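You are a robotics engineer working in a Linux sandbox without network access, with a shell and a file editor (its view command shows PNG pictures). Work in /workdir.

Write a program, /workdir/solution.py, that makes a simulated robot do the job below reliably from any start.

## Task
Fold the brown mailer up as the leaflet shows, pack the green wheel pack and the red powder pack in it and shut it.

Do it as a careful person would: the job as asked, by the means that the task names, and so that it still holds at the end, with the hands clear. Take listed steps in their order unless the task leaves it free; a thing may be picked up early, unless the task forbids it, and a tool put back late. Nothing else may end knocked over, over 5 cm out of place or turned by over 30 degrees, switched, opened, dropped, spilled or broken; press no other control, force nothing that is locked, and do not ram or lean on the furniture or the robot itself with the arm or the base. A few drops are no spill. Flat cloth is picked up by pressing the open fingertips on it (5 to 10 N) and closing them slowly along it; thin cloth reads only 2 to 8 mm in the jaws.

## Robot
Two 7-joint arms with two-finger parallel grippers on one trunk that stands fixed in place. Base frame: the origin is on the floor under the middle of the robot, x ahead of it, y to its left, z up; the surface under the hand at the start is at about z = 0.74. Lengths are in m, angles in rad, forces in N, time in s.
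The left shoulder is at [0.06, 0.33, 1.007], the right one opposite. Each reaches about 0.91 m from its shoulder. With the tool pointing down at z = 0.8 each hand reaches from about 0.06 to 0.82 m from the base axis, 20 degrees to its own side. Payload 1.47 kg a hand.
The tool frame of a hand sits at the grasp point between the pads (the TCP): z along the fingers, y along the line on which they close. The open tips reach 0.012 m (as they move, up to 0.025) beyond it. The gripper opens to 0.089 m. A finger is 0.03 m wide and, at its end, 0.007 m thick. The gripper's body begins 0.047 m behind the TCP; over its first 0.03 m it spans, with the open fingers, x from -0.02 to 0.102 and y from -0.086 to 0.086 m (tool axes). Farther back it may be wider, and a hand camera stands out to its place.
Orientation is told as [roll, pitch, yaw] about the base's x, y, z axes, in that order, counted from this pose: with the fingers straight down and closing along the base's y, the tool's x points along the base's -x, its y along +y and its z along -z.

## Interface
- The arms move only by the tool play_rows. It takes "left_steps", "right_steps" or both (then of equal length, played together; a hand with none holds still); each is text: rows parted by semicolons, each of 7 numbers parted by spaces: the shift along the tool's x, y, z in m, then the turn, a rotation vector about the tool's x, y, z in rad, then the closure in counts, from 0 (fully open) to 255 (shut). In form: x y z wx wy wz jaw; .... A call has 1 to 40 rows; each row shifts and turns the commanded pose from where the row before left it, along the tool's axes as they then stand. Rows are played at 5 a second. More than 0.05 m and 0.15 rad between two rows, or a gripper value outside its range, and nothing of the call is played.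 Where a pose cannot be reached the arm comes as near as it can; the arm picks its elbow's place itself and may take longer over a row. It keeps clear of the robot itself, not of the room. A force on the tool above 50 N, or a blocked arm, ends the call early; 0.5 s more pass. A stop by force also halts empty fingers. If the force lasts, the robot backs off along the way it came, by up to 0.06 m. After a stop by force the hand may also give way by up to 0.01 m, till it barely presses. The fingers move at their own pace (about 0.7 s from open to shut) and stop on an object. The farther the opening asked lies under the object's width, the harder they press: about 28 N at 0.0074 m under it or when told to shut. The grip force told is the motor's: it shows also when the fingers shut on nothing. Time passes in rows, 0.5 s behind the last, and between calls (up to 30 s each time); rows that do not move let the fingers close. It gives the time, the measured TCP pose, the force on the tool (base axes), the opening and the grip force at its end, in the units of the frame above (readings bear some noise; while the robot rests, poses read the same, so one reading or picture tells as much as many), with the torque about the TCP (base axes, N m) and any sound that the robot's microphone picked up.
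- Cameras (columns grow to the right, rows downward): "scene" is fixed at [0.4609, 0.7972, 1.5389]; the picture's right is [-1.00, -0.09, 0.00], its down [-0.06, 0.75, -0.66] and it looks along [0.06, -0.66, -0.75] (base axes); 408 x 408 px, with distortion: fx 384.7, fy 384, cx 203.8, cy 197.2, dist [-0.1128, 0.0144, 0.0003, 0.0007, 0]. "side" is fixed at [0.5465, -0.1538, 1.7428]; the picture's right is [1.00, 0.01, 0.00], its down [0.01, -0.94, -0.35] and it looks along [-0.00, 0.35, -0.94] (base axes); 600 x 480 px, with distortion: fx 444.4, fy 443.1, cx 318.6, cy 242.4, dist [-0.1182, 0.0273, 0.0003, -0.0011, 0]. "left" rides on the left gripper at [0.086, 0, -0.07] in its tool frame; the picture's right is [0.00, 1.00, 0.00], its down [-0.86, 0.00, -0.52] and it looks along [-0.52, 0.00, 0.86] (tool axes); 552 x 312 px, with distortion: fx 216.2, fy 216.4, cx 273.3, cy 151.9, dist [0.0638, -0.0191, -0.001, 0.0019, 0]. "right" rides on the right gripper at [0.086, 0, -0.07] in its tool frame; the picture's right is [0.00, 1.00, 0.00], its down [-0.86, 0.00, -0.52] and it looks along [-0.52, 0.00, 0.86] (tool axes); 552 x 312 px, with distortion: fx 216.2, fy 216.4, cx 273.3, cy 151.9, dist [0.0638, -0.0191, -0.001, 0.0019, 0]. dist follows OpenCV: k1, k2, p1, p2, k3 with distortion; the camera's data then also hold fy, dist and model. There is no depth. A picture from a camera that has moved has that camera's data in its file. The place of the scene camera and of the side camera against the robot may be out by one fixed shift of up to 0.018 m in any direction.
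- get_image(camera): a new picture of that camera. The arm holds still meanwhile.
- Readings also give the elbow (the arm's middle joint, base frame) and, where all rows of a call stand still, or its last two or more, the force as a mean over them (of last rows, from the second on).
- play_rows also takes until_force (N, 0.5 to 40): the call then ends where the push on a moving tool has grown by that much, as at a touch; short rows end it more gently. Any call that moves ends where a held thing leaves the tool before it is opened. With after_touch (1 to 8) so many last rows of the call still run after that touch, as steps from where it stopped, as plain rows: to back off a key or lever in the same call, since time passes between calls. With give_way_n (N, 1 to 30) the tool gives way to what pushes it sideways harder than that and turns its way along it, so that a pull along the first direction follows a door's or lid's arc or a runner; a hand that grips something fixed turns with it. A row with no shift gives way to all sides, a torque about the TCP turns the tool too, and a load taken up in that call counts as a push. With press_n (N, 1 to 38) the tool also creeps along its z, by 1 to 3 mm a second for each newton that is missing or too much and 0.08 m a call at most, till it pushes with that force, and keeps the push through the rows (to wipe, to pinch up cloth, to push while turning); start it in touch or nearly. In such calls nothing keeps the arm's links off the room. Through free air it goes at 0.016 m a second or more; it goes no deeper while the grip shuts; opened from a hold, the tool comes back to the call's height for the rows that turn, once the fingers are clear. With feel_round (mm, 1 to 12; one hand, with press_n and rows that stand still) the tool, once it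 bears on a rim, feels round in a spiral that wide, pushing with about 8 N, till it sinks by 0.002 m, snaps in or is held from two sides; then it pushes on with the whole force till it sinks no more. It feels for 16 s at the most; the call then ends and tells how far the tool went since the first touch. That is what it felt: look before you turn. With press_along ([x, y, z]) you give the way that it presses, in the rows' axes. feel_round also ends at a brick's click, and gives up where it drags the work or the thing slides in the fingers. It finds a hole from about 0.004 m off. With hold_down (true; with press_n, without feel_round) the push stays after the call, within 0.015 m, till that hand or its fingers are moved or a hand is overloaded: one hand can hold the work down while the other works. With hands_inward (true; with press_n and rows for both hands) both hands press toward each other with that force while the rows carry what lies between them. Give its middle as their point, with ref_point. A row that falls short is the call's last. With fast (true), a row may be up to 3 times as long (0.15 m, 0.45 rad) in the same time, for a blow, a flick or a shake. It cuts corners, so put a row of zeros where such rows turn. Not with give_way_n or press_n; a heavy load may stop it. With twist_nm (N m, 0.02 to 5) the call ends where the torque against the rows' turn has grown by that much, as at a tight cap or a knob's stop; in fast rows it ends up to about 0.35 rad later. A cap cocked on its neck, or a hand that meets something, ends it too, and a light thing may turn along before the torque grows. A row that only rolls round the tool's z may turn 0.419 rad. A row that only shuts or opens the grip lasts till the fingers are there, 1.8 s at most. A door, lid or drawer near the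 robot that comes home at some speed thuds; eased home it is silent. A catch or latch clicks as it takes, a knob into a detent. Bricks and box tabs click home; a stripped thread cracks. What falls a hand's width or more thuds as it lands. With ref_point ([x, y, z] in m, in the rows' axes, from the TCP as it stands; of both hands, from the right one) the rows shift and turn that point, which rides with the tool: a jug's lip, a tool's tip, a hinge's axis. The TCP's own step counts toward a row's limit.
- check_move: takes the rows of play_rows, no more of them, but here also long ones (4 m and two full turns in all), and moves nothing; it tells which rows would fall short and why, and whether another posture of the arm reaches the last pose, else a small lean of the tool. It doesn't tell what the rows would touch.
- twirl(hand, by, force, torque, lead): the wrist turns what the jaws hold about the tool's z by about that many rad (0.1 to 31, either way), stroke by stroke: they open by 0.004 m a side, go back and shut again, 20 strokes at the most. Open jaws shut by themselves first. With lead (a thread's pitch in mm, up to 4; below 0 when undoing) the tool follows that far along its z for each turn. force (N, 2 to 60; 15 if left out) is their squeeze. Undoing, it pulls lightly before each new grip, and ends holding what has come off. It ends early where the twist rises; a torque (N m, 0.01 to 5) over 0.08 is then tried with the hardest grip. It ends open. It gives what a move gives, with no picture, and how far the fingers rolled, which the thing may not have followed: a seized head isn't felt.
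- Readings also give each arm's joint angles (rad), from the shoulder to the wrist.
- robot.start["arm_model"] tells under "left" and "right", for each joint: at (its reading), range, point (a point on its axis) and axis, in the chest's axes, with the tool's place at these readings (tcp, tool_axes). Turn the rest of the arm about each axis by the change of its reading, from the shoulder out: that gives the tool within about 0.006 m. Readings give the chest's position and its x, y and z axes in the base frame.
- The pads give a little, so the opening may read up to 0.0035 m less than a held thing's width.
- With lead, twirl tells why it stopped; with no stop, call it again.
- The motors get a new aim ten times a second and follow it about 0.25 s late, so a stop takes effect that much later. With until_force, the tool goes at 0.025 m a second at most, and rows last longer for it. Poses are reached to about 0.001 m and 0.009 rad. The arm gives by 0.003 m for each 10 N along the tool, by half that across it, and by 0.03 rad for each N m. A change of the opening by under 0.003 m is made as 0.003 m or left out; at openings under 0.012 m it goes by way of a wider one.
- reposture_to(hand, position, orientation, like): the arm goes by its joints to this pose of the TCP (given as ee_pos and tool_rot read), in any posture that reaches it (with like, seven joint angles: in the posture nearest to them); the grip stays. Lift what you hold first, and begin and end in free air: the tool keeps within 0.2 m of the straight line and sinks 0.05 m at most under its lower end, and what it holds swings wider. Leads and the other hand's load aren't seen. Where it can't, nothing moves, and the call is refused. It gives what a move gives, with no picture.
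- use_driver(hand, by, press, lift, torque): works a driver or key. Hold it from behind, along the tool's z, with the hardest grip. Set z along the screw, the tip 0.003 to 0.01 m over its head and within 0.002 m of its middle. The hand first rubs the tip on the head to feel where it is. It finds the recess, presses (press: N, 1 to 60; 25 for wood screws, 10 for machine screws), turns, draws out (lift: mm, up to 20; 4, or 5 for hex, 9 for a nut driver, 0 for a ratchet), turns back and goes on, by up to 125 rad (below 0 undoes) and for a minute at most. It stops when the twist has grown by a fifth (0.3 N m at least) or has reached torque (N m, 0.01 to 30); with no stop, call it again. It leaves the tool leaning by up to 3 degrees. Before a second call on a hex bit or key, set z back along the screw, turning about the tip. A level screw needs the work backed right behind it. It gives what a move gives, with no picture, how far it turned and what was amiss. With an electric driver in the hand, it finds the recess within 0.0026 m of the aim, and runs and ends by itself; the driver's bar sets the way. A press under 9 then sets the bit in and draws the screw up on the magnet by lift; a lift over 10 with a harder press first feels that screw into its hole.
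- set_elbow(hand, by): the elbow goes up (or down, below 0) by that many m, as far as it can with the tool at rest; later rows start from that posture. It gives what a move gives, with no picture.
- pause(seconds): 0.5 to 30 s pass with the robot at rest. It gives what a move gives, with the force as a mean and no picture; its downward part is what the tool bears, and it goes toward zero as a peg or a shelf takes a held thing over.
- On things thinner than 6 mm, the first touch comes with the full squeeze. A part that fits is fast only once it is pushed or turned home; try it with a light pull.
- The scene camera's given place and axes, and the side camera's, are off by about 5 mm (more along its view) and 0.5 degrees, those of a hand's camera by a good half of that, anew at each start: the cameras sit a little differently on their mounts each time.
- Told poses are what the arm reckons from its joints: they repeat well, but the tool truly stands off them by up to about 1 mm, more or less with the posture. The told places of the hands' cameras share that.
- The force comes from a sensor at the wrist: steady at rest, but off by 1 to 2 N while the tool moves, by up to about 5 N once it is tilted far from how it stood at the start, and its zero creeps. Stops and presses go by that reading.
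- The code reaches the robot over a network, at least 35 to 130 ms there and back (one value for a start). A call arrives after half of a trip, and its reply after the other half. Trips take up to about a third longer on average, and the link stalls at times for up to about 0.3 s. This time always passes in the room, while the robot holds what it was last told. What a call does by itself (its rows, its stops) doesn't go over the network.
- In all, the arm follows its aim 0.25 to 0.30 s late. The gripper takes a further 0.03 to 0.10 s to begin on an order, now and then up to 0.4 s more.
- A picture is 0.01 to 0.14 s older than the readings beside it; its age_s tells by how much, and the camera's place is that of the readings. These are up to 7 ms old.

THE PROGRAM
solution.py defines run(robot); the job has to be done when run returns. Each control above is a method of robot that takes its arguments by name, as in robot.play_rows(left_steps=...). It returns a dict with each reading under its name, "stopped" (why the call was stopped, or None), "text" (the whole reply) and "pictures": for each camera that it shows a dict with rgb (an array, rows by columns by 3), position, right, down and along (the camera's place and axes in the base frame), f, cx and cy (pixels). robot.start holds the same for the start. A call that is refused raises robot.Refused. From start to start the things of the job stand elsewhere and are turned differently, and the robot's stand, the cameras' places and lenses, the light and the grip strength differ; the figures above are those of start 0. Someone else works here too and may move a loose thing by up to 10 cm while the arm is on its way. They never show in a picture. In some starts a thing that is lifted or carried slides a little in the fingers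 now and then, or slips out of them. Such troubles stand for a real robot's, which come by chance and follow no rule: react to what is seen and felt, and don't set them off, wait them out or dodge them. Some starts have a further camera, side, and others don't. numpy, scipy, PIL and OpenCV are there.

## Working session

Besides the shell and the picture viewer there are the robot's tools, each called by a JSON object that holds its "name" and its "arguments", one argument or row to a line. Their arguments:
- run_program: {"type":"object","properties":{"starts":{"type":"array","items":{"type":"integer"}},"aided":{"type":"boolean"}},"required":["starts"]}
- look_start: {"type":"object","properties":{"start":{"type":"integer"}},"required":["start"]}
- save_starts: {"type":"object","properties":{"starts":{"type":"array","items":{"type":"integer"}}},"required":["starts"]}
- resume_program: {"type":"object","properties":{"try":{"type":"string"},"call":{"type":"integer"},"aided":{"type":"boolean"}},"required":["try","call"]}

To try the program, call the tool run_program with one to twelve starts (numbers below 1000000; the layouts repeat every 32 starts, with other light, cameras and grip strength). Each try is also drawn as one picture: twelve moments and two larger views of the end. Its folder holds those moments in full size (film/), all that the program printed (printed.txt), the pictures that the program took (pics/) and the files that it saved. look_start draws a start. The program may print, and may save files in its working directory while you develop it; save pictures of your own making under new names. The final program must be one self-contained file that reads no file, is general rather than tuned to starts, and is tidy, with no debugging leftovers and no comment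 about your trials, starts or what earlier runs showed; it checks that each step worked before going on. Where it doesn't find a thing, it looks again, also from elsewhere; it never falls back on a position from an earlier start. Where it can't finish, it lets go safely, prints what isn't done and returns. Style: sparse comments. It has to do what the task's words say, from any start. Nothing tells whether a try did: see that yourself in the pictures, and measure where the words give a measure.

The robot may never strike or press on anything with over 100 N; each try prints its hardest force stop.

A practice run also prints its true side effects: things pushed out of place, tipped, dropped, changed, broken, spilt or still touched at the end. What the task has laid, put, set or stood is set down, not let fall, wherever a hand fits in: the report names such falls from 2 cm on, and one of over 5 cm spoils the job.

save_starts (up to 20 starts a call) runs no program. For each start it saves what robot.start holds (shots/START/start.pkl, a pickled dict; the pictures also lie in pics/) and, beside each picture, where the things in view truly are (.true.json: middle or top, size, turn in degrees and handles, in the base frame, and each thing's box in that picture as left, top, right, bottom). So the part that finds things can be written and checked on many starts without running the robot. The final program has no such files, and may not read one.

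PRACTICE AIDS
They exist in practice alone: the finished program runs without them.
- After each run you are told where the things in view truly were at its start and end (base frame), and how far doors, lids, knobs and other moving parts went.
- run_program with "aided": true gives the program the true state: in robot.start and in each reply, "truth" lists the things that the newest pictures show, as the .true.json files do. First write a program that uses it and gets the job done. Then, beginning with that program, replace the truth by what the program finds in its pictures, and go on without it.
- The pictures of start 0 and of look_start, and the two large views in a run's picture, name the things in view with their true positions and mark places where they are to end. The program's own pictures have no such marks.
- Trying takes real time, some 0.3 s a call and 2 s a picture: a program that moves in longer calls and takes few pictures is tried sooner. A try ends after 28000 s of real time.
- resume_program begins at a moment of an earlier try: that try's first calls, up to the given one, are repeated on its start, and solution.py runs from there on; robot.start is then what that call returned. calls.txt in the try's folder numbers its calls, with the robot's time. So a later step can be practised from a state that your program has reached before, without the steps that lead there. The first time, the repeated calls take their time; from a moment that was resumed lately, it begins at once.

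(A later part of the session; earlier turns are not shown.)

View /workdir/v/m.png

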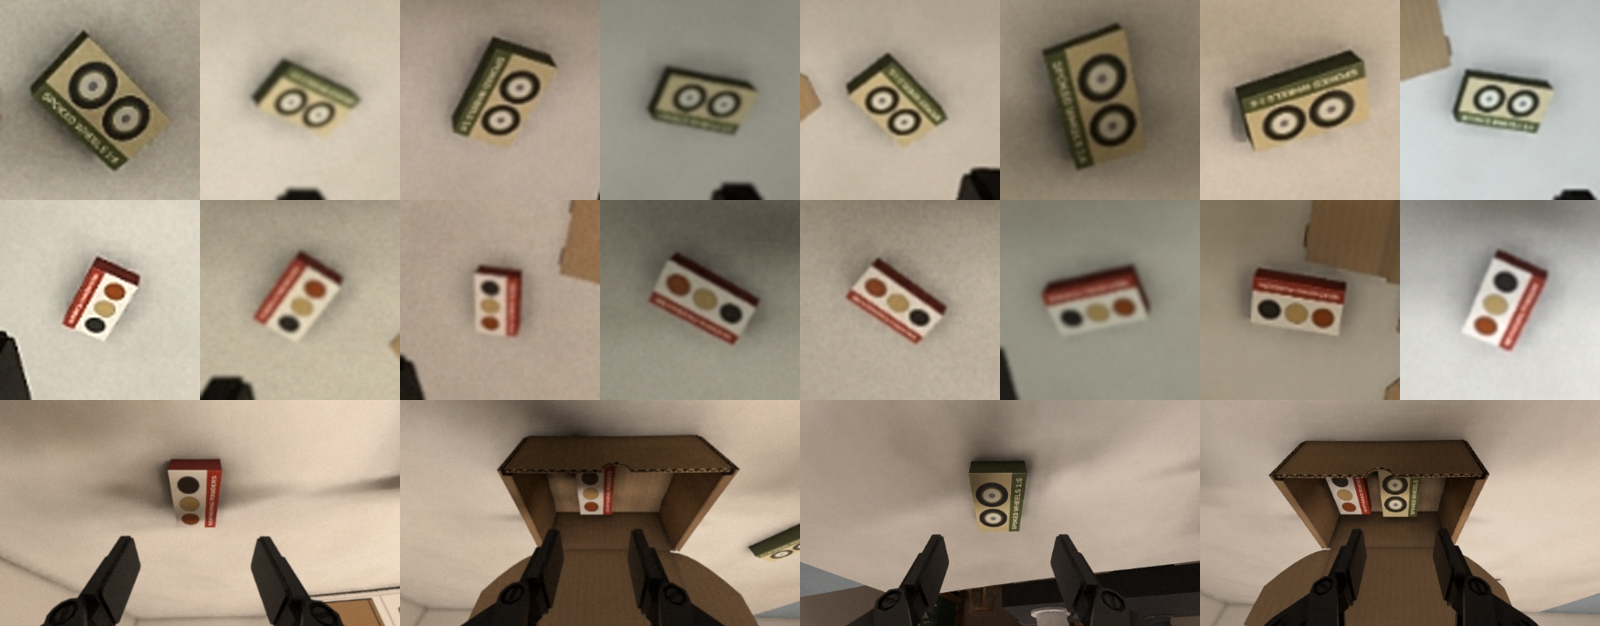

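```bash
cd /workdir && ls && cat lib0.py kin.py
```

```text
camlib.py
coll.py
exp
geo.py
kin.py
last.sh
leaf.py
lg.sh
lib0.py
mk.sh
model.py
mont.py
pics
poses.pkl
rect.py
runs
shots
solution.py
start0
steps.py
steps_050.py
summ.py
t1.py
t2.py
t3.py
tab.py
v
import numpy as np, cv2, pickle, os, time
from scipy.spatial.transform import Rotation as Rot

R0 = np.diag([-1.0, 1.0, -1.0])
HANDS = ("left", "right")
np.set_printoptions(precision=4, suppress=True, linewidth=200)

_log = open("log.txt", "w") if os.path.exists(".link") else None
_print = print
def print(*a, **k):
    _print(*a, file=_log, flush=True, **k)

def unit(v):
    v = np.asarray(v, float)
    return v / np.linalg.norm(v)

def rpy_to_R(rpy):
    return Rot.from_euler("xyz", rpy).as_matrix() @ R0

def R_to_rpy(R):
    return Rot.from_matrix(R @ R0.T).as_euler("xyz")

def frame(z, x):
    z = unit(z); x = np.asarray(x, float); x = unit(x - z * (x @ z))
    return np.column_stack([x, np.cross(z, x), z])

def rot(axis, a):
    return Rot.from_rotvec(unit(axis) * a).as_matrix()

class Arms:
    def __init__(self, robot):
        self.robot = robot
        self.last = robot.start
        self.cmd = {h: self.pose(h) for h in HANDS}
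        self.jaw = {h: int(np.clip(255 * (1 - self.last[h + "_grip_width"] / 0.0888), 0, 255)) for h in HANDS}
    def pose(self, h):
        return np.array(self.last[h + "_ee_pos"], float), rpy_to_R(self.last[h + "_tool_rot"])
    def force(self, h):
        return np.array(self.last[h + "_force"], float)
    def dense(self, h, way, step, turn):
        p, R = self.cmd[h]; j = self.jaw[h]; out = []
        for w in way:
            q, S = np.asarray(w[0], float), (w[1] if w[1] is not None else R)
            j = w[2] if len(w) > 2 and w[2] is not None else j
            rv = Rot.from_matrix(R.T @ S).as_rotvec()
            n = max(1, int(np.ceil(np.linalg.norm(q - p) / step - 1e-6)), int(np.ceil(np.linalg.norm(rv) / turn - 1e-6)))
            for i in range(1, n + 1):
                out.append((p + (q - p) * i / n, R @ Rot.from_rotvec(rv * i / n).as_matrix(), j))
            p, R = q, S
        return out
    def text(self, h, pts):
        p, R = self.cmd[h]; rows = []
        for q, S, j in pts:
            d = R.T @ (q - p); w = Rot.from_matrix(R.T @ S).as_rotvec()
            rows.append(" ".join("%.6f" % v for v in (*d, *w)) + " %d" % j)
            p, R = q, S
        return "; ".join(rows)
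    def go(self, left=None, right=None, step=0.04, turn=0.14, **kw):
        ways = {h: self.dense(h, w, step, turn) for h, w in (("left", left), ("right", right)) if w}
        n = max(len(w) for w in ways.values())
        for w in ways.values():
            w += [w[-1]] * (n - len(w))
        for i in range(0, n, 40):
            r = self.robot.play_rows(**{h + "_steps": self.text(h, w[i:i + 40]) for h, w in ways.items()}, **kw)
            self.last = r
            for h, w in ways.items():
                q, S, j = w[i:i + 40][-1]
                self.cmd[h] = (q, S); self.jaw[h] = j
            if r["stopped"] or "press_n" in kw:
                for h in ways: self.cmd[h] = self.pose(h)
            else:
                for h in ways:
                    if np.linalg.norm(self.force(h)) < 1.5:
                        p, R = self.pose(h); q, S = self.cmd[h]
                        self.cmd[h] = (q + 0.4 * (p - q), S @ Rot.from_rotvec(0.3 * Rot.from_matrix(S.T @ R).as_rotvec()).as_matrix())
            extra = [l for l in r["text"].split("\n") if not l.startswith(("t:", "left_", "right_", "chest", "left joints", "right joints"))]
            extra = [e for e in extra if "as much as was asked" not in e and "stops so far" not in e]
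            if extra: print("  >>", [e[:200] for e in extra])
            if any("short" in l or "reach" in l for l in extra):
                for h in ways: self.cmd[h] = self.pose(h)
                print([r[h + "_joint angles"] for h in HANDS])
                raise RuntimeError("short")
            if r["stopped"] and "held thing" in r["stopped"]:
                return self.go(**{h: w[-1:] for h, w in ways.items()}, step=step, turn=turn, **kw)
            if r["stopped"]:
                break
        return r
    def show(self, tag=""):
        s = "%s t=%.1f" % (tag, self.last["t"])
        for h in HANDS:
            p, R = self.pose(h); q, S = self.cmd[h]
            s += " | %s p=%s e=%s a=%.3f F=%s w=%.4f" % (h[0], p, np.round((p - q) * 1000, 1), Rot.from_matrix(R.T @ S).magnitude(), np.round(self.force(h), 1), self.last[h + "_grip_width"])
        print(s)
    def pic(self, cam):
        r = self.robot.get_image(camera=cam)
        self.lastpic = r
        if "truth" in r: self.last = dict(self.last, truth=r["truth"])
        return r["pictures"][cam]

def truth(r):
    return {t["name"].replace("brown mailer ", ""): t for t in r.get("truth", [])}

SHORT = {"front wall": "F", "back wall": "B", "lid": "LID", "tuck flap": "TUCK", "left front ear": "lfe", "right front ear": "rfe", "left back ear": "lbe", "right back ear": "rbe",
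         "left outer wall": "lo", "left wall top": "lt", "left inner wall": "li", "right outer wall": "ro", "right wall top": "rt", "right inner wall": "ri", "left lid wing": "lw", "right lid wing": "rw"}

HIDE = set()
def angles(r):
    T = truth(r); m = T.get("brown mailer")
    s = "M%s y%s t%s " % (m["centre"], m["yaw"], m["tilt"]) if m else ""
    if m and "lid" in T and "back wall" not in T:
        d = np.array(T["lid"]["pivot"]) - m["centre"]; y = np.radians(m["yaw"])
        s += "B~%.0f " % np.degrees(np.arctan2(d[2], -d[0] * np.sin(y) + d[1] * np.cos(y) - 0.054))
    return s + " ".join("%s=%.0f" % (v, T[k]["now"]) for k, v in SHORT.items() if k in T and abs(T[k]["now"]) > 0.5 and v not in HIDE)

class Box:
    def __init__(self, x, y, yaw, z=0.74):
        self.o = np.array([x, y, z]); self.yaw = yaw; self.R = rot([0, 0, 1], yaw)
    def p(self, x, y, z):
        return self.o + self.R @ np.array([x, y, z]) / 1000
    def v(self, x, y, z):
        return self.R @ np.array([x, y, z], float)
    def inv(self, p):
        return self.R.T @ (np.asarray(p) - self.o) * 1000

def true_box(r):
    T = truth(r); m = T["brown mailer"]; yaw = np.radians(m["yaw"])
    for a, b in (("left inner wall", "right inner wall"), ("left wall top", "right wall top"), ("left outer wall", "right outer wall")):
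        if a in T and b in T:
            d = np.array(T[b]["pivot"]) - T[a]["pivot"]; yaw = np.arctan2(d[1], d[0]); break
    return Box(m["centre"][0], m["centre"][1], yaw)

TIP = 24.2
class Rig(Arms):
    """tip-based moves in the box frame (mm)"""
    def tcp(self, pt, R, off=(0, 0, 0)):
        return self.B.p(*pt) - R @ (np.array([0, 0, TIP]) + off) / 1000
    def tip(self, h, off=(0, 0, 0)):
        p, R = self.pose(h)
        return self.B.inv(p + R @ (np.array([0, 0, TIP]) + off) / 1000)
    def ori(self, z, x):
        return frame(self.B.v(*z), self.B.v(*x))
    def st(self, tag, hands=HANDS):
        s = "%-10s t=%.0f" % (tag, self.last["t"])
        for h in hands:
            p, R = self.pose(h); q, S = self.cmd[h]
            s += " %s%s F%s" % (h[0], np.round(self.tip(h), 1), np.round(self.B.R.T @ self.force(h), 1))
            e = np.linalg.norm(p - q) * 1000
            if e > 1.5: s += " ERR%.1f" % e
            if 0.0005 < self.last[h + "_grip_width"] < 0.088: s += " w%.1f" % (self.last[h + "_grip_width"] * 1000)
        if len(hands) == 1: s += " oF%s" % np.round(self.B.R.T @ self.force(HANDS[hands[0] == "left"]), 1)
        print(s, "|", angles(self.last))
    def one(self, h, way, **kw):
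        return self.go(**{h: way}, **kw)
    def still(self, h, n=2):
        return self.one(h, [self.cmd[h]] * n)
    def hold(self, h, pt, R, n=15, jaw=255):
        off = (0, 0, -12 if jaw == 0 else 0)
        self.one(h, [(self.tcp((pt[0], pt[1], pt[2] + 8), R, off), R, jaw)])
        self.one(h, [(self.tcp((pt[0], pt[1], pt[2] - 6), R, off), R, jaw)], until_force=3, step=0.002)
        self.one(h, [self.cmd[h]] * 5, press_n=n, press_along=list(R.T @ [0, 0, -1]), hold_down=True)
class Kin:
    def __init__(self, start, h):
        m = start["arm_model"][h]
        self.at = np.array(m["at"]); self.rng = np.array(m["range"])
        self.pt = np.array(m["point"]) + start["chest position"]; self.ax = np.array([unit(a) for a in m["axis"]])
        self.p0 = np.array(m["tcp"]) + start["chest position"]
        self.R0 = Rot.from_matrix(np.array(m["tool_axes"]).T).as_matrix()
    def fk(self, q):
        R = np.eye(3); t = np.zeros(3); P = []; X = []
        for a, c, d in zip(self.ax, self.pt, q - self.at):
            P.append(R @ c + t); X.append(R @ a)
            S = cv2.Rodrigues(a * d)[0]
            t = t + R @ (c - S @ c); R = R @ S
        return R @ self.p0 + t, R @ self.R0, np.array(P), np.array(X)
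    def ik(self, p, R, q, n=60):
        q = np.array(q, float)
        for _ in range(n):
            a, S, P, X = self.fk(q)
            e = np.r_[p - a, 0.3 * cv2.Rodrigues(R @ S.T)[0].ravel()]
            if np.linalg.norm(e) < 1e-4: break
            J = np.vstack([np.cross(X, a - P).T, 0.3 * X.T])
            dq = J.T @ np.linalg.solve(J @ J.T + 1e-4 * np.eye(6), e)
            q = np.clip(q + dq * min(1, 0.25 / np.abs(dq).max()), self.rng[:, 0], self.rng[:, 1])
        return q, np.linalg.norm(e)
    def solve(self, p, R, j7=None):
        """natural posture: elbow up, joint 3 near zero"""
        best = None
        d = p - self.pt[0]
        az = np.arctan2(d[1], d[0]) * np.sign(self.ax[0][2])
        for s7 in ((-2, 0, 2) if j7 is None else (j7,)):
            q = np.array([az, 0.2, 0, 1.7, 0, 1.2, s7])
            for _ in range(6):
                q[2] *= 0.3
                q, e = self.ik(p, R, q, 40)
            c = e * 1000 + abs(q[6]) * 0.1 + abs(q[2]) + 0.3 * abs(q[4])
            if best is None or c < best[0]: best = (c, q, e)
        return best[1], best[2]

def posture(A, h, p, R, j7=None):
    q, e = Kin(A.robot.start if "arm_model" in A.robot.start else START, h).solve(p, R, j7)
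    r = A.robot.reposture_to(hand=h, position=[float(v) for v in p], orientation=[float(v) for v in R_to_rpy(R)], like=[float(v) for v in q])
    A.last = r; A.cmd[h] = (np.array(p), R)
    print("posture", h, np.round(q, 2), round(e, 4), "got", r[h + "_joint angles"], r["stopped"])
START = pickle.load(open("/workdir/shots/16/start.pkl", "rb"))
```

```bash
cd /workdir && cat steps.py
```

```text
SIDE = {"left": -1, "right": 1}
def sn(a): return np.sin(np.radians(a))
def cs(a): return np.cos(np.radians(a))

class Job(Rig):
    def tool(self, h, cam, out=0, fwd=0):
        """cam: direction of the camera side (deg; 0 back, 90 inward, 180 front, -90 outward); out: wrist leans outward; fwd: wrist leans to the front"""
        s = SIDE[h]
        R = frame([0, 0, -1], [-s * sn(cam), cs(cam), 0])
        return self.B.R @ rot([1, 0, 0], np.radians(fwd)) @ rot([0, 1, 0], s * np.radians(out)) @ R
    def w(self, h, x, y, z, R, jaw=255, off=(0, 0, 0)):
        s = SIDE[h]
        return (self.tcp((s * x, y, z), R, np.array(off, float) * [1, s, 1]), R, jaw)
    def at(self, h, off=(0, 0, 0)):
        s = SIDE[h]
        return self.tip(h, np.array(off, float) * [1, s, 1]) * [s, 1, 1]
    def look(self):
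        self.B = true_box(self.last)
    def touch(self, h, depth=12, f=2.5, d=(0, 0, -1)):
        p, R = self.cmd[h]
        r = self.one(h, [(p + np.array(d) * depth / 1000, R)], until_force=f, step=0.002)
        return bool(r["stopped"])
    def press(self, h, n=15):
        zero = self.force(h)
        assert self.touch(h, 20)
        R = self.cmd[h][1]; shift = np.zeros(3)
        for k in range(4):
            self.one(h, [(self.cmd[h][0] + shift, R)] * (7 if k == 0 else 4), press_n=n, press_along=list(R.T @ [0, 0, -1]), hold_down=True)
            side = (self.force(h) - zero) * [1, 1, 0]; print("   press", np.round(self.force(h) - zero, 1))
            if np.linalg.norm(side) < 1.5: break
            shift = side / 4000
    def up(self, h, dz, **k):
        p, R = self.cmd[h]
        self.one(h, [(p + [0, 0, dz / 1000], R)], **k)

PAIRS = [((131.5, -55), (-131.5, 55)), ((-131.5, -55), (131.5, 55)), ((-131.5, -55), (72, 214)), ((131.5, -55), (-72, 214))]
SHOULDER = {"left": np.array([0.06, 0.33]), "right": np.array([0.06, -0.33])}
def wrap(a): return (a + np.pi) % (2 * np.pi) - np.pi
def between(a, b, f):
    c = a.p(0, 60, 0) * (1 - f) + b.p(0, 60, 0) * f; yaw = a.yaw + f * wrap(b.yaw - a.yaw)
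    o = c - rot([0, 0, 1], yaw) @ [0, 0.06, 0]
    return Box(o[0], o[1], yaw)

def plan_stroke(B, T):
    best = None
    for pair in PAIRS:
        for seats in (pair, pair[::-1]):
            for f in (1, .8, .6, .4):
                m = 1
                for g in np.linspace(0, f, 6):
                    C = between(B, T, g); P = [C.p(*(np.array(s) + 12 * np.sign(s)), 0) for s in seats]
                    m = min([m, P[0][1] - P[1][1] - 0.17] + [0.70 - np.linalg.norm(p[:2] - SHOULDER[h]) for p, h in zip(P, HANDS)])
                if m > 0 and (best is None or f + m > best[0]): best = (f + m, seats, f)
    return best

def place(A, x=0.48):
    T = Box(x, 0, -np.pi / 2)
    for _ in range(3):
        A.look(); B = A.B
        if np.linalg.norm(B.o - T.o) < 0.012 and abs(wrap(B.yaw - T.yaw)) < 0.06: return
        _, seats, f = plan_stroke(B, T); print("stroke", seats, f)
        mid = between(B, T, f / 2)
        q = np.round(wrap(-mid.yaw) / (np.pi / 2)) * np.pi / 2
        half = np.abs(rot([0, 0, 1], q)[:2, :2]) @ [15, 6]
        def way(s, C, gap, z):
            R = C.R @ frame([0, 0, -1], [np.cos(q), np.sin(q), 0])
            return (C.p(*(np.array(s) + np.sign(s) * (half + gap)), z) - R[:, 2] * TIP / 1000, R, 255)
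        z0 = {}
        for h, s in zip(HANDS, seats):
            w = way(s, B, 6, 120); posture(A, h, w[0], w[1])
            A.one(h, [way(s, B, 6, 6)]); A.touch(h); z0[h] = A.tip(h)[2]
        A.st("seated")
        A.go(**{h: [way(s, B, 1, z0[h])] + [way(s, between(B, T, g), 1, z0[h]) for g in np.linspace(0, f, 25)] for h, s in zip(HANDS, seats)})
        C = between(B, T, f); A.st("moved")
        A.go(**{h: [way(s, C, 6, z0[h] + 1), way(s, C, 6, 120)] for h, s in zip(HANDS, seats)})
        A.look(); print("got", A.B.o, np.degrees(A.B.yaw), "want", C.o, np.degrees(C.yaw))

def hold_flap(A, h):
    R = A.tool(h, -90, 10)
    A.one(h, [A.w(h, 170, 0, 70, R, 70), A.w(h, 170, 0, 8, R, 70)])
    A.press(h, 20); A.st("hold", [h]); A.look()

def hold_floor(A, h, x, y, out, fwd, n=20):
    R = A.tool(h, -90, out, fwd)
    A.one(h, [A.w(h, x, y, 100, R), A.w(h, x, y, 12, R)])
    A.press(h, n); A.st("hold", [h]); A.look()

def tipz(g): return -30 + np.sqrt(55 ** 2 - (g / 2 - 9.3) ** 2)
def jaw_of(g): return int(round(255 * (1 - g / 88.8)))

class Lid:
    """poses of the right fingertip's corner behind the far edge of the right wing"""
    off = (-15, -5.5, 0)
    def __init__(self, A):
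        self.A = A; self.x0, self.L, self.z0 = 78.7, 95.9, .6
    def ori(self, yaw, back, roll):
        n = self.A.B.v(.34, .94, 0); e = self.A.B.v(.94, -.34, 0)
        return rot([0, 0, 1], np.radians(yaw)) @ rot(e, -np.radians(back)) @ rot(n, np.radians(roll)) @ frame([0, 0, -1], n)
    def P(self, b, k, R, dz=0, dy=0):
        t = b + k
        return self.A.w("right", self.x0, 54 + 63 * cs(b) + self.L * cs(t) - dy, self.z0 + 63 * sn(b) + self.L * sn(t) - dz, R, 255, self.off)
    def Q(self, b, k, dz=None, dy=None):
        t = b + k
        R = self.ori(np.interp(t, [30, 70], [-4, 15]), np.interp(t, [40, 90], [15, 5]), 32)
        return self.P(b, k, R, np.interp(t, [50, 90], [0, 8]) if dz is None else dz, np.interp(t, [16, 30], [.7, 0]) if dy is None else dy)

def back_lift(A):
    h = "right"; C = Lid(A); off = C.off; X = 78; Y = 212
    n = A.B.v(.34, .94, 0)
    R = C.ori(10, 0, 0)
    posture(A, h, A.w(h, 130, 180, 120, R)[0], R)
    A.one(h, [A.w(h, X + 1.7, Y + 5, 60, R, 255, off)]); A.pic("right")
    A.one(h, [A.w(h, X + 1.7, Y + 5, 5, R, 255, off)])
    assert A.touch(h); C.z0 = A.at(h, off)[2]; A.st("table", [h])
    along = lambda t: dict(press_n=3.5, press_along=list(A.cmd[h][1].T @ (-n * cs(t) - [0, 0, sn(t)])))
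    A.one(h, [A.w(h, X, Y, C.z0, R, 255, off)] * 6, **along(0)); A.st("edge", [h])
    C.x0, y0, _ = A.at(h, off); C.L = y0 - 117
    for ks in (np.arange(.5, 4.1, .5), np.arange(4.5, 8.1, .5)):
        A.one(h, [C.P(k, k, C.ori(10, np.interp(k, [3, 8], [0, 15]), np.interp(k, [1, 8], [0, 32])), 0, 1) for k in ks], **along(ks[3] * 1.5)); A.st("lid%d" % ks[-1], [h])
    A.one(h, [C.P(8, 8, C.ori(y, 15, 32), 0, 1.3) for y in (7, 4, 1, -2, -4)], **along(10)); A.st("walk", [h])
    K = lambda b: np.interp(b, [8, 25], [8, 17])
    A.one(h, [C.Q(b, K(b)) for b in [*range(9, 21, 1), *range(22, 46, 2), *range(48, 67, 3)]]); A.st("b66", [h])
    A.one(h, [C.Q(b, 10, 8, -3) for b in range(66, 17, -6)]); A.st("free", [h])

def back_fold(A):
    h = "right"; C = Lid(A)
    A.one(h, [C.Q(b, 14, 8, 0) for b in [*range(18, 60, 3), *range(60, 129, 4)]]); A.st("b128", [h])
    A.last = A.robot.pause(seconds=20)
    A.one(h, [C.Q(b, 10, 8, 0) for b in range(128, 55, -8)]); A.st("free", [h])
    A.one(h, [A.w(h, 190, 130, 150, A.cmd[h][1]), A.w(h, 190, -60, 150, A.cmd[h][1])])

UP = np.array([0, 0, 1.])
def rd(axis, a): return rot(axis, np.radians(a))

class Pad:
    """the outer finger's pad of an open hand, facing an edge whose outward direction is d (box frame)"""
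    def __init__(self, A, h, d, cam, g=50, high=1):
        self.A, self.h, self.g = A, h, g
        self.D = A.B.v(d[0], d[1], 0); self.e = np.cross(UP, self.D); self.R0 = A.tool(h, cam)
        self.sy = np.sign(self.R0[:, 1] @ self.D); self.high = high; self.sx = np.sign(self.R0[:, 0] @ self.e) * high
        self.d = np.array([d[0], d[1], 0.]); self.eb = np.cross(UP, self.d) * high
    def ori(self, lean, roll=0, yaw=0):
        return rd(UP, yaw * self.high) @ rd(self.e, lean) @ rd(self.D, roll * self.high) @ self.R0
    def local(self, u=0, v=0):
        return np.array([u * self.sx, self.sy * self.g / 2, tipz(self.g) - v]) / 1000
    def __call__(self, pt, lean, roll=0, yaw=0, u=0, v=0):
        R = self.ori(lean, roll, yaw)
        return self.A.B.p(*pt) - R @ self.local(u, v), R, jaw_of(self.g)
    def now(self, u=0, v=0):
        p, R = self.A.pose(self.h)
        return self.A.B.inv(p + R @ self.local(u, v))
    def push(self, n, t=0):
        return dict(press_n=n, press_along=list(self.A.cmd[self.h][1].T @ (-self.D * cs(t) - UP * sn(t))))

I = np.interp
def pry(A, P, edge, L, top=28, n=5.5):
    """edge: point of the card's edge where the high corner of the pad is set"""
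    h = P.h; edge = np.array([*edge, 0.]); W = 14
    A.one(h, [P(edge + 5 * P.d + 60 * UP, 6, 0, 5, W), P(edge + 5 * P.d + 6 * UP, 6, 0, 5, W)])
    A.touch(h, 9); z0 = P.now(W)[2]; A.st("table %.1f" % z0, [h])
    A.one(h, [P(edge + P.d * .5 + z0 * UP, 6, 0, 5, W)] * 5, **P.push(n * .8))
    edge = P.now(W); A.st("edge %s" % np.round(edge, 1), [h])
    arc = lambda z: z * UP - P.d * (L - np.sqrt(L * L - z * z))
    way = [P(edge + arc(z), I(z, [2, 13], [6, 16]), I(z, [2, 13], [0, 18]), 5, W) for z in np.linspace(1.3, 13, 10)]
    way += [P(edge + arc(13), 16, 18, y, W) for y in (3.3, 1.5)]
    low = A.B.inv(way[-1][0] + way[-1][1] @ P.local(-W, 6)) - arc(9)
    way += [P(low + arc(9), 16, 18, y, -W, 6) for y in (-.7, -3)]
    way += [P(low + arc(z), I(z, [9, 20], [16, 30]), I(z, [12, top], [18, 6]), -3, -W, 6) for z in np.arange(10.4, top + .1, 1.45)]
    A.one(h, way[:18], **P.push(n)); A.st("over", [h])
    off = A.pose(h)[0] - way[17][0]
    A.one(h, [(p + off, R, j) for p, R, j in way[18:]], **P.push(n * .7, 10)); A.st("pried", [h])

def hold_at(A, h, x, y, R, g, n, z=14):
    off = (0, 0, tipz(g) - TIP)
    A.one(h, [(A.tcp((x, y, 80), R, off), R, jaw_of(g)), (A.tcp((x, y, z), R, off), R, jaw_of(g))])
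    A.press(h, n); A.st("hold", [h]); A.look()

def front_wall(A, dwell=20):
    R = A.tool("left", -90, 18, -5)
    posture(A, "left", A.w("left", 15, 26, 120, R)[0], R)
    hold_at(A, "left", -5, 15, R, 0, 22)
    h = "right"; P = Pad(A, h, (0, -1), -90, 50, -1); L = 62.7
    w = P((40, -125, 110), 6); posture(A, h, w[0], w[1])
    pry(A, P, (28, -116.7), 66)
    A.look(); P = Pad(A, h, (0, -1), -90, 50, -1)
    def at(t):
        x = I(t, [30, 90], [43, 58])
        if t <= 60: return P((x, -54 - L * cs(t) - 1.5 * sn(t), 1.5 + L * sn(t) - 1.5 * cs(t)), 30, v=I(t, [30, 45], [6, 9]))
        return P((x, -54 - 53.7 * cs(t) - 1.5 * sn(t), 1.5 + 53.7 * sn(t) - 1.5 * cs(t)), 30)
    A.one(h, [at(t) for t in [*range(30, 60, 3), *range(60, 130, 6), 131, 135, 138, 141]]); A.st("f141", [h])
    A.last = A.robot.pause(seconds=dwell)
    A.one(h, [at(t) for t in range(135, 69, -10)] + [P((58, -85, 100), 15)]); A.st("free", [h])

def ear_pose(A, h, sy, e, b=80, gap=0):
    s = SIDE[h]
    R = A.tool(h, -90, I(e, [30, 100], [35, 18]), I(e, [10, 55], [0, 15])) if sy > 0 else A.tool(h, -90, 18, I(e, [60, 120], [0, -6]))
    r = I(e, [0, 60, 100, 140], [34, 34, 36, 38]); k = I(e, [30, 100], [26, 17]) if sy > 0 else I(e, [30, 100], [22, 17])
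    u = np.array([0, sy * cs(b), sn(b)]); nrm = np.array([0, -sy * sn(b), cs(b)]); X = np.array([s, 0, 0.])
    d = X * cs(e) + nrm * sn(e); back = X * sn(e) - nrm * cs(e)
    c = np.array([s * 80, sy * 54, 1.5]) + u * k + d * r + back * (1.5 + gap)
    bt = R.T @ A.B.v(*back)
    return A.tcp(c, R, [-15, -6 * np.clip(bt[1] * 4, -1, 1), 0]), R, 255

def ears(A, h, top=144, dwell=10):
    s = SIDE[h]
    for sy in (1, -1):
        p, R, _ = ear_pose(A, h, sy, 0, gap=14)
        out = A.B.v(s * .06, 0, .06)
        if sy > 0: posture(A, h, p + out + [0, 0, .03], R)
        A.one(h, [(p + out, R, 255), (p, R, 255)])
        A.one(h, [ear_pose(A, h, sy, e) for e in range(0, 91, 6)]); A.st("e90", [h])
        A.one(h, [ear_pose(A, h, sy, e) for e in range(96, top + 1, 6)]); A.st("e%d" % top, [h]); A.pic(h)
        A.last = A.robot.pause(seconds=dwell)
        A.one(h, [ear_pose(A, h, sy, e) for e in range(top - 10, 65, -12)])
        p, R, _ = A.cmd[h] + (0,)
        A.one(h, [(p + A.B.v(s * .05, 0, .06), R)]); A.pic(h); A.st("free", [h])

def side_raise(A, h):
    s = SIDE[h]; P = Pad(A, h, (s, 0), 0, 50, -s)
    w = P((s * 225, 0, 130), 6); posture(A, h, w[0], w[1])
    pry(A, P, (s * 215.3, -14), 125, 30, 4)
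    A.look(); P = Pad(A, h, (s, 0), 0, 50, -s)
    def at(t):
        if t <= 60: return P((s * (83.3 + 130 * cs(t) + 1.5 * sn(t)), 0, 1.5 + 130 * sn(t) - 1.5 * cs(t)), 30, v=I(t, [15, 40], [6, 13]))
        return P((s * (83.3 + 117 * cs(t) + 1.5 * sn(t)), 0, 1.5 + 117 * sn(t) - 1.5 * cs(t)), 30)
    A.one(h, [at(t) for t in np.arange(15, 46, 2)]); A.pic(h); A.st("s45", [h])
    A.one(h, [at(t) for t in range(48, 73, 3)]); A.pic(h); A.st("s72", [h])
    A.one(h, [at(t) for t in range(75, 94, 3)]); A.pic(h); A.st("s93", [h])
    A.one(h, [P((s * 130, 0, 105), 30), P((s * 200, 0, 110), 20), P((s * 250, 0, 150), 10)]); A.pic(h); A.st("free", [h])

def lead(A, h, x, z, out, g=28, fwd=7, y=-12, yaw=0):
    """pose with the pad's tip edge of the inner finger at x, z"""
    s = SIDE[h]; R = A.tool(h, 180 + yaw, out, fwd); sy = np.sign(R[:, 1] @ A.B.v(-s, 0, 0))
    return A.B.p(s * x, y, z) - R @ np.array([0, sy * g / 2, tipz(g)]) / 1000, R, jaw_of(g)

def roll_pose(A, h, f):
    d = I(f, [0, 60, 90, 135, 158, 180], [42, 52, 55, 53, 58, 51])
    x = 83.3 - 6.7 * sn(f / 2) - d * sn(f) + 1.5 * cs(f); z = 64.5 + 6.7 * cs(f / 2) + d * cs(f) + 1.5 * sn(f)
    x += I(f, [80, 100], [6, 0]); z += I(f, [0, 60, 120, 180], [0, 2, 2, 0])
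    return lead(A, h, x, z, I(f, [105, 155, 160, 180], [9, -7, -7, 3]), I(f, [90, 150, 160, 180], [4, 6, 5, -1]) + 86 - x if f >= 90 else 66)

def side_roll(A, h):
    G = 66
    def push(t):
        return lead(A, h, 83.3 + 132 * cs(t) + 9, I(t, [30, 60, 80, 90], [56, 104, 114, 113]), 8, G, yaw=I(t, [40, 80], [YAW, 0]))
    w = lead(A, h, 225, 150, 8, G, yaw=YAW); posture(A, h, w[0], w[1], -2.5)
    A.one(h, [lead(A, h, 225, 56, 8, G, yaw=YAW)])
    A.one(h, [push(t) for t in range(30, 91, 4)]); A.pic(h); A.st("up", [h])
    for a, b in ((0, 45), (45, 90), (90, 120), (120, 160), (160, 170), (170, 180)):
        A.one(h, [roll_pose(A, h, f) for f in range(a + 5, b + 1, 5)]); A.pic(h); A.st("f%d" % b, [h])
    A.one(h, [lead(A, h, 78, 14, 3, 4)] * 3); A.pic(h); A.st("squeeze", [h])
    A.one(h, [lead(A, h, 78, 13, 0, 4)] * 3); A.st("level", [h])
    A.one(h, [lead(A, h, 62, 14, 0, 36)] * 3); A.st("open", [h])
    A.one(h, [lead(A, h, 62, 80, 0, 36), lead(A, h, 80, 80, 0, 0), lead(A, h, 80, 80, 0, 0), lead(A, h, 80, 73, 0, 0)]); A.pic(h); A.st("above", [h])
    A.touch(h, 14, 18); A.st("seat", [h]); A.up(h, 40); A.pic(h); A.st("end", [h])

def span(A, h, x, z, g, y=0):
    R = A.tool(h, -90)
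    return A.B.p(SIDE[h] * x, y, z) - R[:, 2] * tipz(g) / 1000, R, jaw_of(g)

def hold_ears(A, h):
    A.one(h, [span(A, h, 83, 110, 76), span(A, h, 83, 72, 76)]); A.pic(h)
    assert A.touch(h, 14, 3); z = A.B.inv(A.pose(h)[0])[2] - tipz(76); A.st("ears %.1f" % z, [h])
    for gs in ((72, 68, 64, 60), (56, 52, 48, 44)):
        A.one(h, [span(A, h, 83, z - I(g, [44, 76], [7.5, 2]), g) for g in gs for _ in range(2)]); A.pic(h); A.st("g%d" % gs[-1], [h])
    A.one(h, [span(A, h, 83, z - 7.5, 50, -3)] * 3); A.st("ease", [h])
    A.one(h, [A.cmd[h]] * 7, press_n=16, hold_down=True); A.pic(h); A.st("held", [h])

TRAY = {"front": 89, "back": 89, **{(n, s): a for s in (-1, 1) for n, a in (("ear_back", 90), ("ear_front", 90), ("outer", 90), ("top", 82), ("inner", 98))}}
PACKS = {"left": ("green wheel pack", 48, 20), "right": ("red powder pack", 42, 18)}
LEAN = 15
def put_pose(A, h, x, z, g):
    R = A.tool(h, 180, 0, LEAN)
    return A.B.p(SIDE[h] * x, I(z, [15, 60, 100], [3, -3, -15]), z) - R[:, 2] * tipz(PACKS[h][1]) / 1000, R, jaw_of(g)

def pack(A, h, x):
    name, width, tall = PACKS[h]; T = truth(A.last)[name]; c = np.array([*T["centre"][:2], 0.74]); K = Kin(START, h)
    def pose(a, z, g):
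        u = np.array([cs(a), sn(a), 0]); R = rd(np.cross(UP, u), LEAN) @ frame(-UP, u)
        return c + UP * z / 1000 - R[:, 2] * tipz(width) / 1000, R, jaw_of(g)
    a = min((T["yaw"], T["yaw"] + 180), key=lambda a: abs(K.solve(*pose(a, 10, 0)[:2])[0][6] + 1.2))
    w = pose(a, 110, 80); posture(A, h, w[0], w[1])
    A.one(h, [pose(a, 60, 80)]); A.pic(h)
    A.one(h, [pose(a, 7, 80), pose(a, 7, 0), pose(a, 7, 0), pose(a, 7, 0)]); A.st("grip", [h])
    A.one(h, [pose(a, 110, 0)]); A.st("lifted", [h])
    w = put_pose(A, h, 280, 110, 0); posture(A, h, w[0], w[1], -2.5)
    A.one(h, [put_pose(A, h, x, 100, 0)]); A.pic(h)
    A.one(h, [put_pose(A, h, x, 70, 0), put_pose(A, h, x, 20, 0)], step=.015); A.touch(h, 12, 2.5); A.st("down", [h]); z = A.B.inv(A.pose(h)[0] + A.pose(h)[1][:, 2] * tipz(width) / 1000)[2]
    A.one(h, [put_pose(A, h, x, z, width + 7)] * 3); A.st("open", [h])
    A.one(h, [put_pose(A, h, x, 100, width + 7)]); A.pic(h); A.st("up", [h])

def shove(A, h):
    R = A.tool(h, 180, 0, LEAN)
    A.one(h, [A.w(h, -16, 4, 90, R)] * 3 + [A.w(h, -16, 4, 11, R)])
    A.one(h, [A.w(h, 11, 4, 11, R)], step=.003); A.st("shoved", [h])
    A.one(h, [A.w(h, 5, 4, 11, R), A.w(h, 5, 4, 60, R), A.w(h, 5, -15, 100, R)]); A.pic(h)

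def top_pose(A, h, z):
    return A.w(h, 94, 0, z - 2, A.tool(h, -90, 22, 0))

def hold_top(A, h):
    w = top_pose(A, h, 130)
    A.one(h, [(top_pose(A, h, 100)[0] + A.B.v(SIDE[h] * .03, 0, 0), w[1], 255), top_pose(A, h, 76)])
    A.press(h, 22); A.st("hold", [h]); A.look()

def pinch_pose(A, h, z, g, y=-54):
    R = A.tool(h, -90, 18)
    return A.B.p(SIDE[h] * 32, y, z) - R[:, 2] * TIP / 1000, R, jaw_of(g)

def pinch(A, h):
    p, R, j = pinch_pose(A, h, 100, 24, -85)
    A.one(h, [(p + A.B.v(SIDE[h] * .11, 0, .02), R, j), (p, R, j), pinch_pose(A, h, 85, 24), pinch_pose(A, h, 48, 24)] + [pinch_pose(A, h, 48, 0)] * 4); A.st("pinch", [h]); A.look()

def unpinch(A, h):
    A.one(h, [pinch_pose(A, h, 48, 20)] * 3 + [pinch_pose(A, h, 85, 20), pinch_pose(A, h, 100, 20, -85)])
    p, R = A.cmd[h]; A.one(h, [(p + A.B.v(SIDE[h] * .13, 0, .02), R)])

def wing_pose(A, h, e, gap=0):
    s = SIDE[h]; R = A.tool(h, -90, I(e, [30, 100], [25, 15]), I(e, [10, 55, 110, 156], [0, 14, 14, 25]))
    r = I(e, [0, 60, 100, 140], [42, 42, 42, 42])
    d = np.array([s * cs(e), -sn(e), 0]); back = np.array([s * sn(e), cs(e), 0])
    c = np.array([s * 72, I(e, [0, 24, 90, 150], [56, 50, 53, 60]), 114]) + d * r + back * (1.5 + gap)
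    return A.tcp(c, R, [-15, -6 * np.clip((R.T @ A.B.v(*back))[1] * 4, -1, 1), 0]), R, 255

def wing(A, h, top=150, dwell=10):
    s = SIDE[h]; p, R, _ = wing_pose(A, h, 0, 14); out = A.B.v(s * .06, 0, .03)
    A.one(h, [(p + out + A.B.v(s * .03, -.05, 0), R, 255), (p + out, R, 255), (p, R, 255)])
    for a, b in ((0, 48), (48, 90), (90, top)):
        A.one(h, [wing_pose(A, h, e) for e in range(a, b + 1, 6)]); A.pic(h); A.st("w%d" % b, [h])
    A.last = A.robot.pause(seconds=dwell)
    A.one(h, [wing_pose(A, h, e) for e in range(top - 10, 65, -12)])
    p, R = A.cmd[h]; A.one(h, [(p + A.B.v(s * .06, 0, .01), R), (p + A.B.v(s * .07, -.09, .02), R)]); A.pic(h); A.st("free", [h])

def jaws(A, h, P, lean, g, out=18):
    """the front fingertip's lower corner at P = (y, z)"""
    R = A.tool(h, -90, out, lean); sy = np.sign(R[:, 1] @ A.B.v(0, -1, 0))
    return A.B.p(SIDE[h] * 5, *P) - R @ np.array([15, sy * g / 2, tipz(g)]) / 1000, R, jaw_of(g)

def on_tuck(a, t, d):
    return np.array([54 - 105 * cs(a) - d * cs(a - t) + 1.5 * sn(a - t), 64.5 + 105 * sn(a) + d * sn(a - t) + 1.5 * cs(a - t)])

def on_lid(a, d):
    return np.array([54 - d * cs(a) + 1.5 * sn(a), 64.5 + d * sn(a) + 1.5 * cs(a)])

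def between_tips(A, h, P, Q):
    d = np.subtract(Q, P)
    return jaws(A, h, P, np.degrees(np.arctan2(d[1], d[0])), np.hypot(*d))

def hook(A, h, a, t, v, gap=1, extra=0):
    T = on_tuck(a, t, 57 + extra)
    for lean in np.arange(I(t, [70, 100], [0, 20]), 40, .5):
        P = T + v * np.array([sn(lean), -cs(lean)]); Q = P + 86 * np.array([cs(lean), sn(lean)]) - [54, 64.5]
        if Q @ [sn(a), cs(a)] > 1.5 + gap: break
    return jaws(A, h, P, lean, 86)

def heel(A, h, P, lean=0):
    """shut fingers, the back edge of their tip at P = (y, z)"""
    R = A.tool(h, 0, 8, lean)
    return A.tcp((SIDE[h] * 8, *P), R, [15, 0, 0]), R, 255

def fold_paths(A, h):
    T = lambda t: I(t, [44, 64, 78, 88, 98, 115, 132], [3, 11, 20, 30, 39, 44, 48])
    edge = lambda t: heel(A, h, on_tuck(T(t), t, 57) - [0, 10], I(t, [90, 132], [0, 10]))
    return [("lid45", [heel(A, h, on_tuck(a, 3, 40) + [30, 0]) for a in range(96, 44, -4)]),
            ("lid1", [heel(A, h, on_tuck(a, 3, I(a, [0, 40], [54, 40])) + [30, 0]) for a in range(41, 4, -4)]),
            ("down", [heel(A, h, (-91, 66)), heel(A, h, (-93, 21))]),
            ("t64", [edge(t) for t in range(44, 65, 4)]),
            ("t88", [edge(t) for t in range(66, 89, 2)]),
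            ("t110", [edge(t) for t in range(90, 111, 2)]),
            ("t132", [edge(t) for t in range(114, 133, 3)]),
            ("dwell", [edge(132)] * 39),
            ("free", [heel(A, h, P, 5) for P in ((-50, 78), (-75, 85), (-100, 95), (-105, 165))])]

def tuck_paths(A, h):
    V = lambda a, t, d=34: between_tips(A, h, on_tuck(a, t, d), on_lid(a, 70))
    push = lambda a: between_tips(A, h, on_lid(a, 70) + [-66, I(a, [0, 24], [4, -12])], on_lid(a, 70))
    p, R, j = V(38, 58)
    return [("over", [(p + [0, 0, .045], R, j), (p, R, j)]),
            ("t90", [V(38, t) for t in range(62, 91, 4) for _ in range(2)]),
            ("t120", [V(38, t) for t in range(94, 123, 4) for _ in range(2)]),
            ("in", [V(a, 122) for a in range(36, 23, -2)]),
            ("open", [V(24, t) for t in (112, 102, 92, 82) for _ in range(2)]),
            ("shut", [push(a) for a in range(24, -3, -2)])]

def follow(A, h, paths):
    for name, way in paths:
        r = A.one(h, way, until_force=12); A.pic(h); A.pic("scene"); A.st(name, [h])
        if r["stopped"]: break

def lid(A, h):
    paths = fold_paths(A, h); p, R, j = paths[0][1][0]
    A.one(h, [(p + A.B.v(SIDE[h] * .19, -.12, 0), R, j), (p + A.B.v(SIDE[h] * .15, .01, .01), R, j), (p + A.B.v(0, .01, .01), R, j)])
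    follow(A, h, paths)

def tuck(A, h):
    paths = tuck_paths(A, h); p, R, j = paths[0][1][0]
    A.one(h, [(p + [0, 0, .01], R, j)])
    follow(A, h, paths)
```

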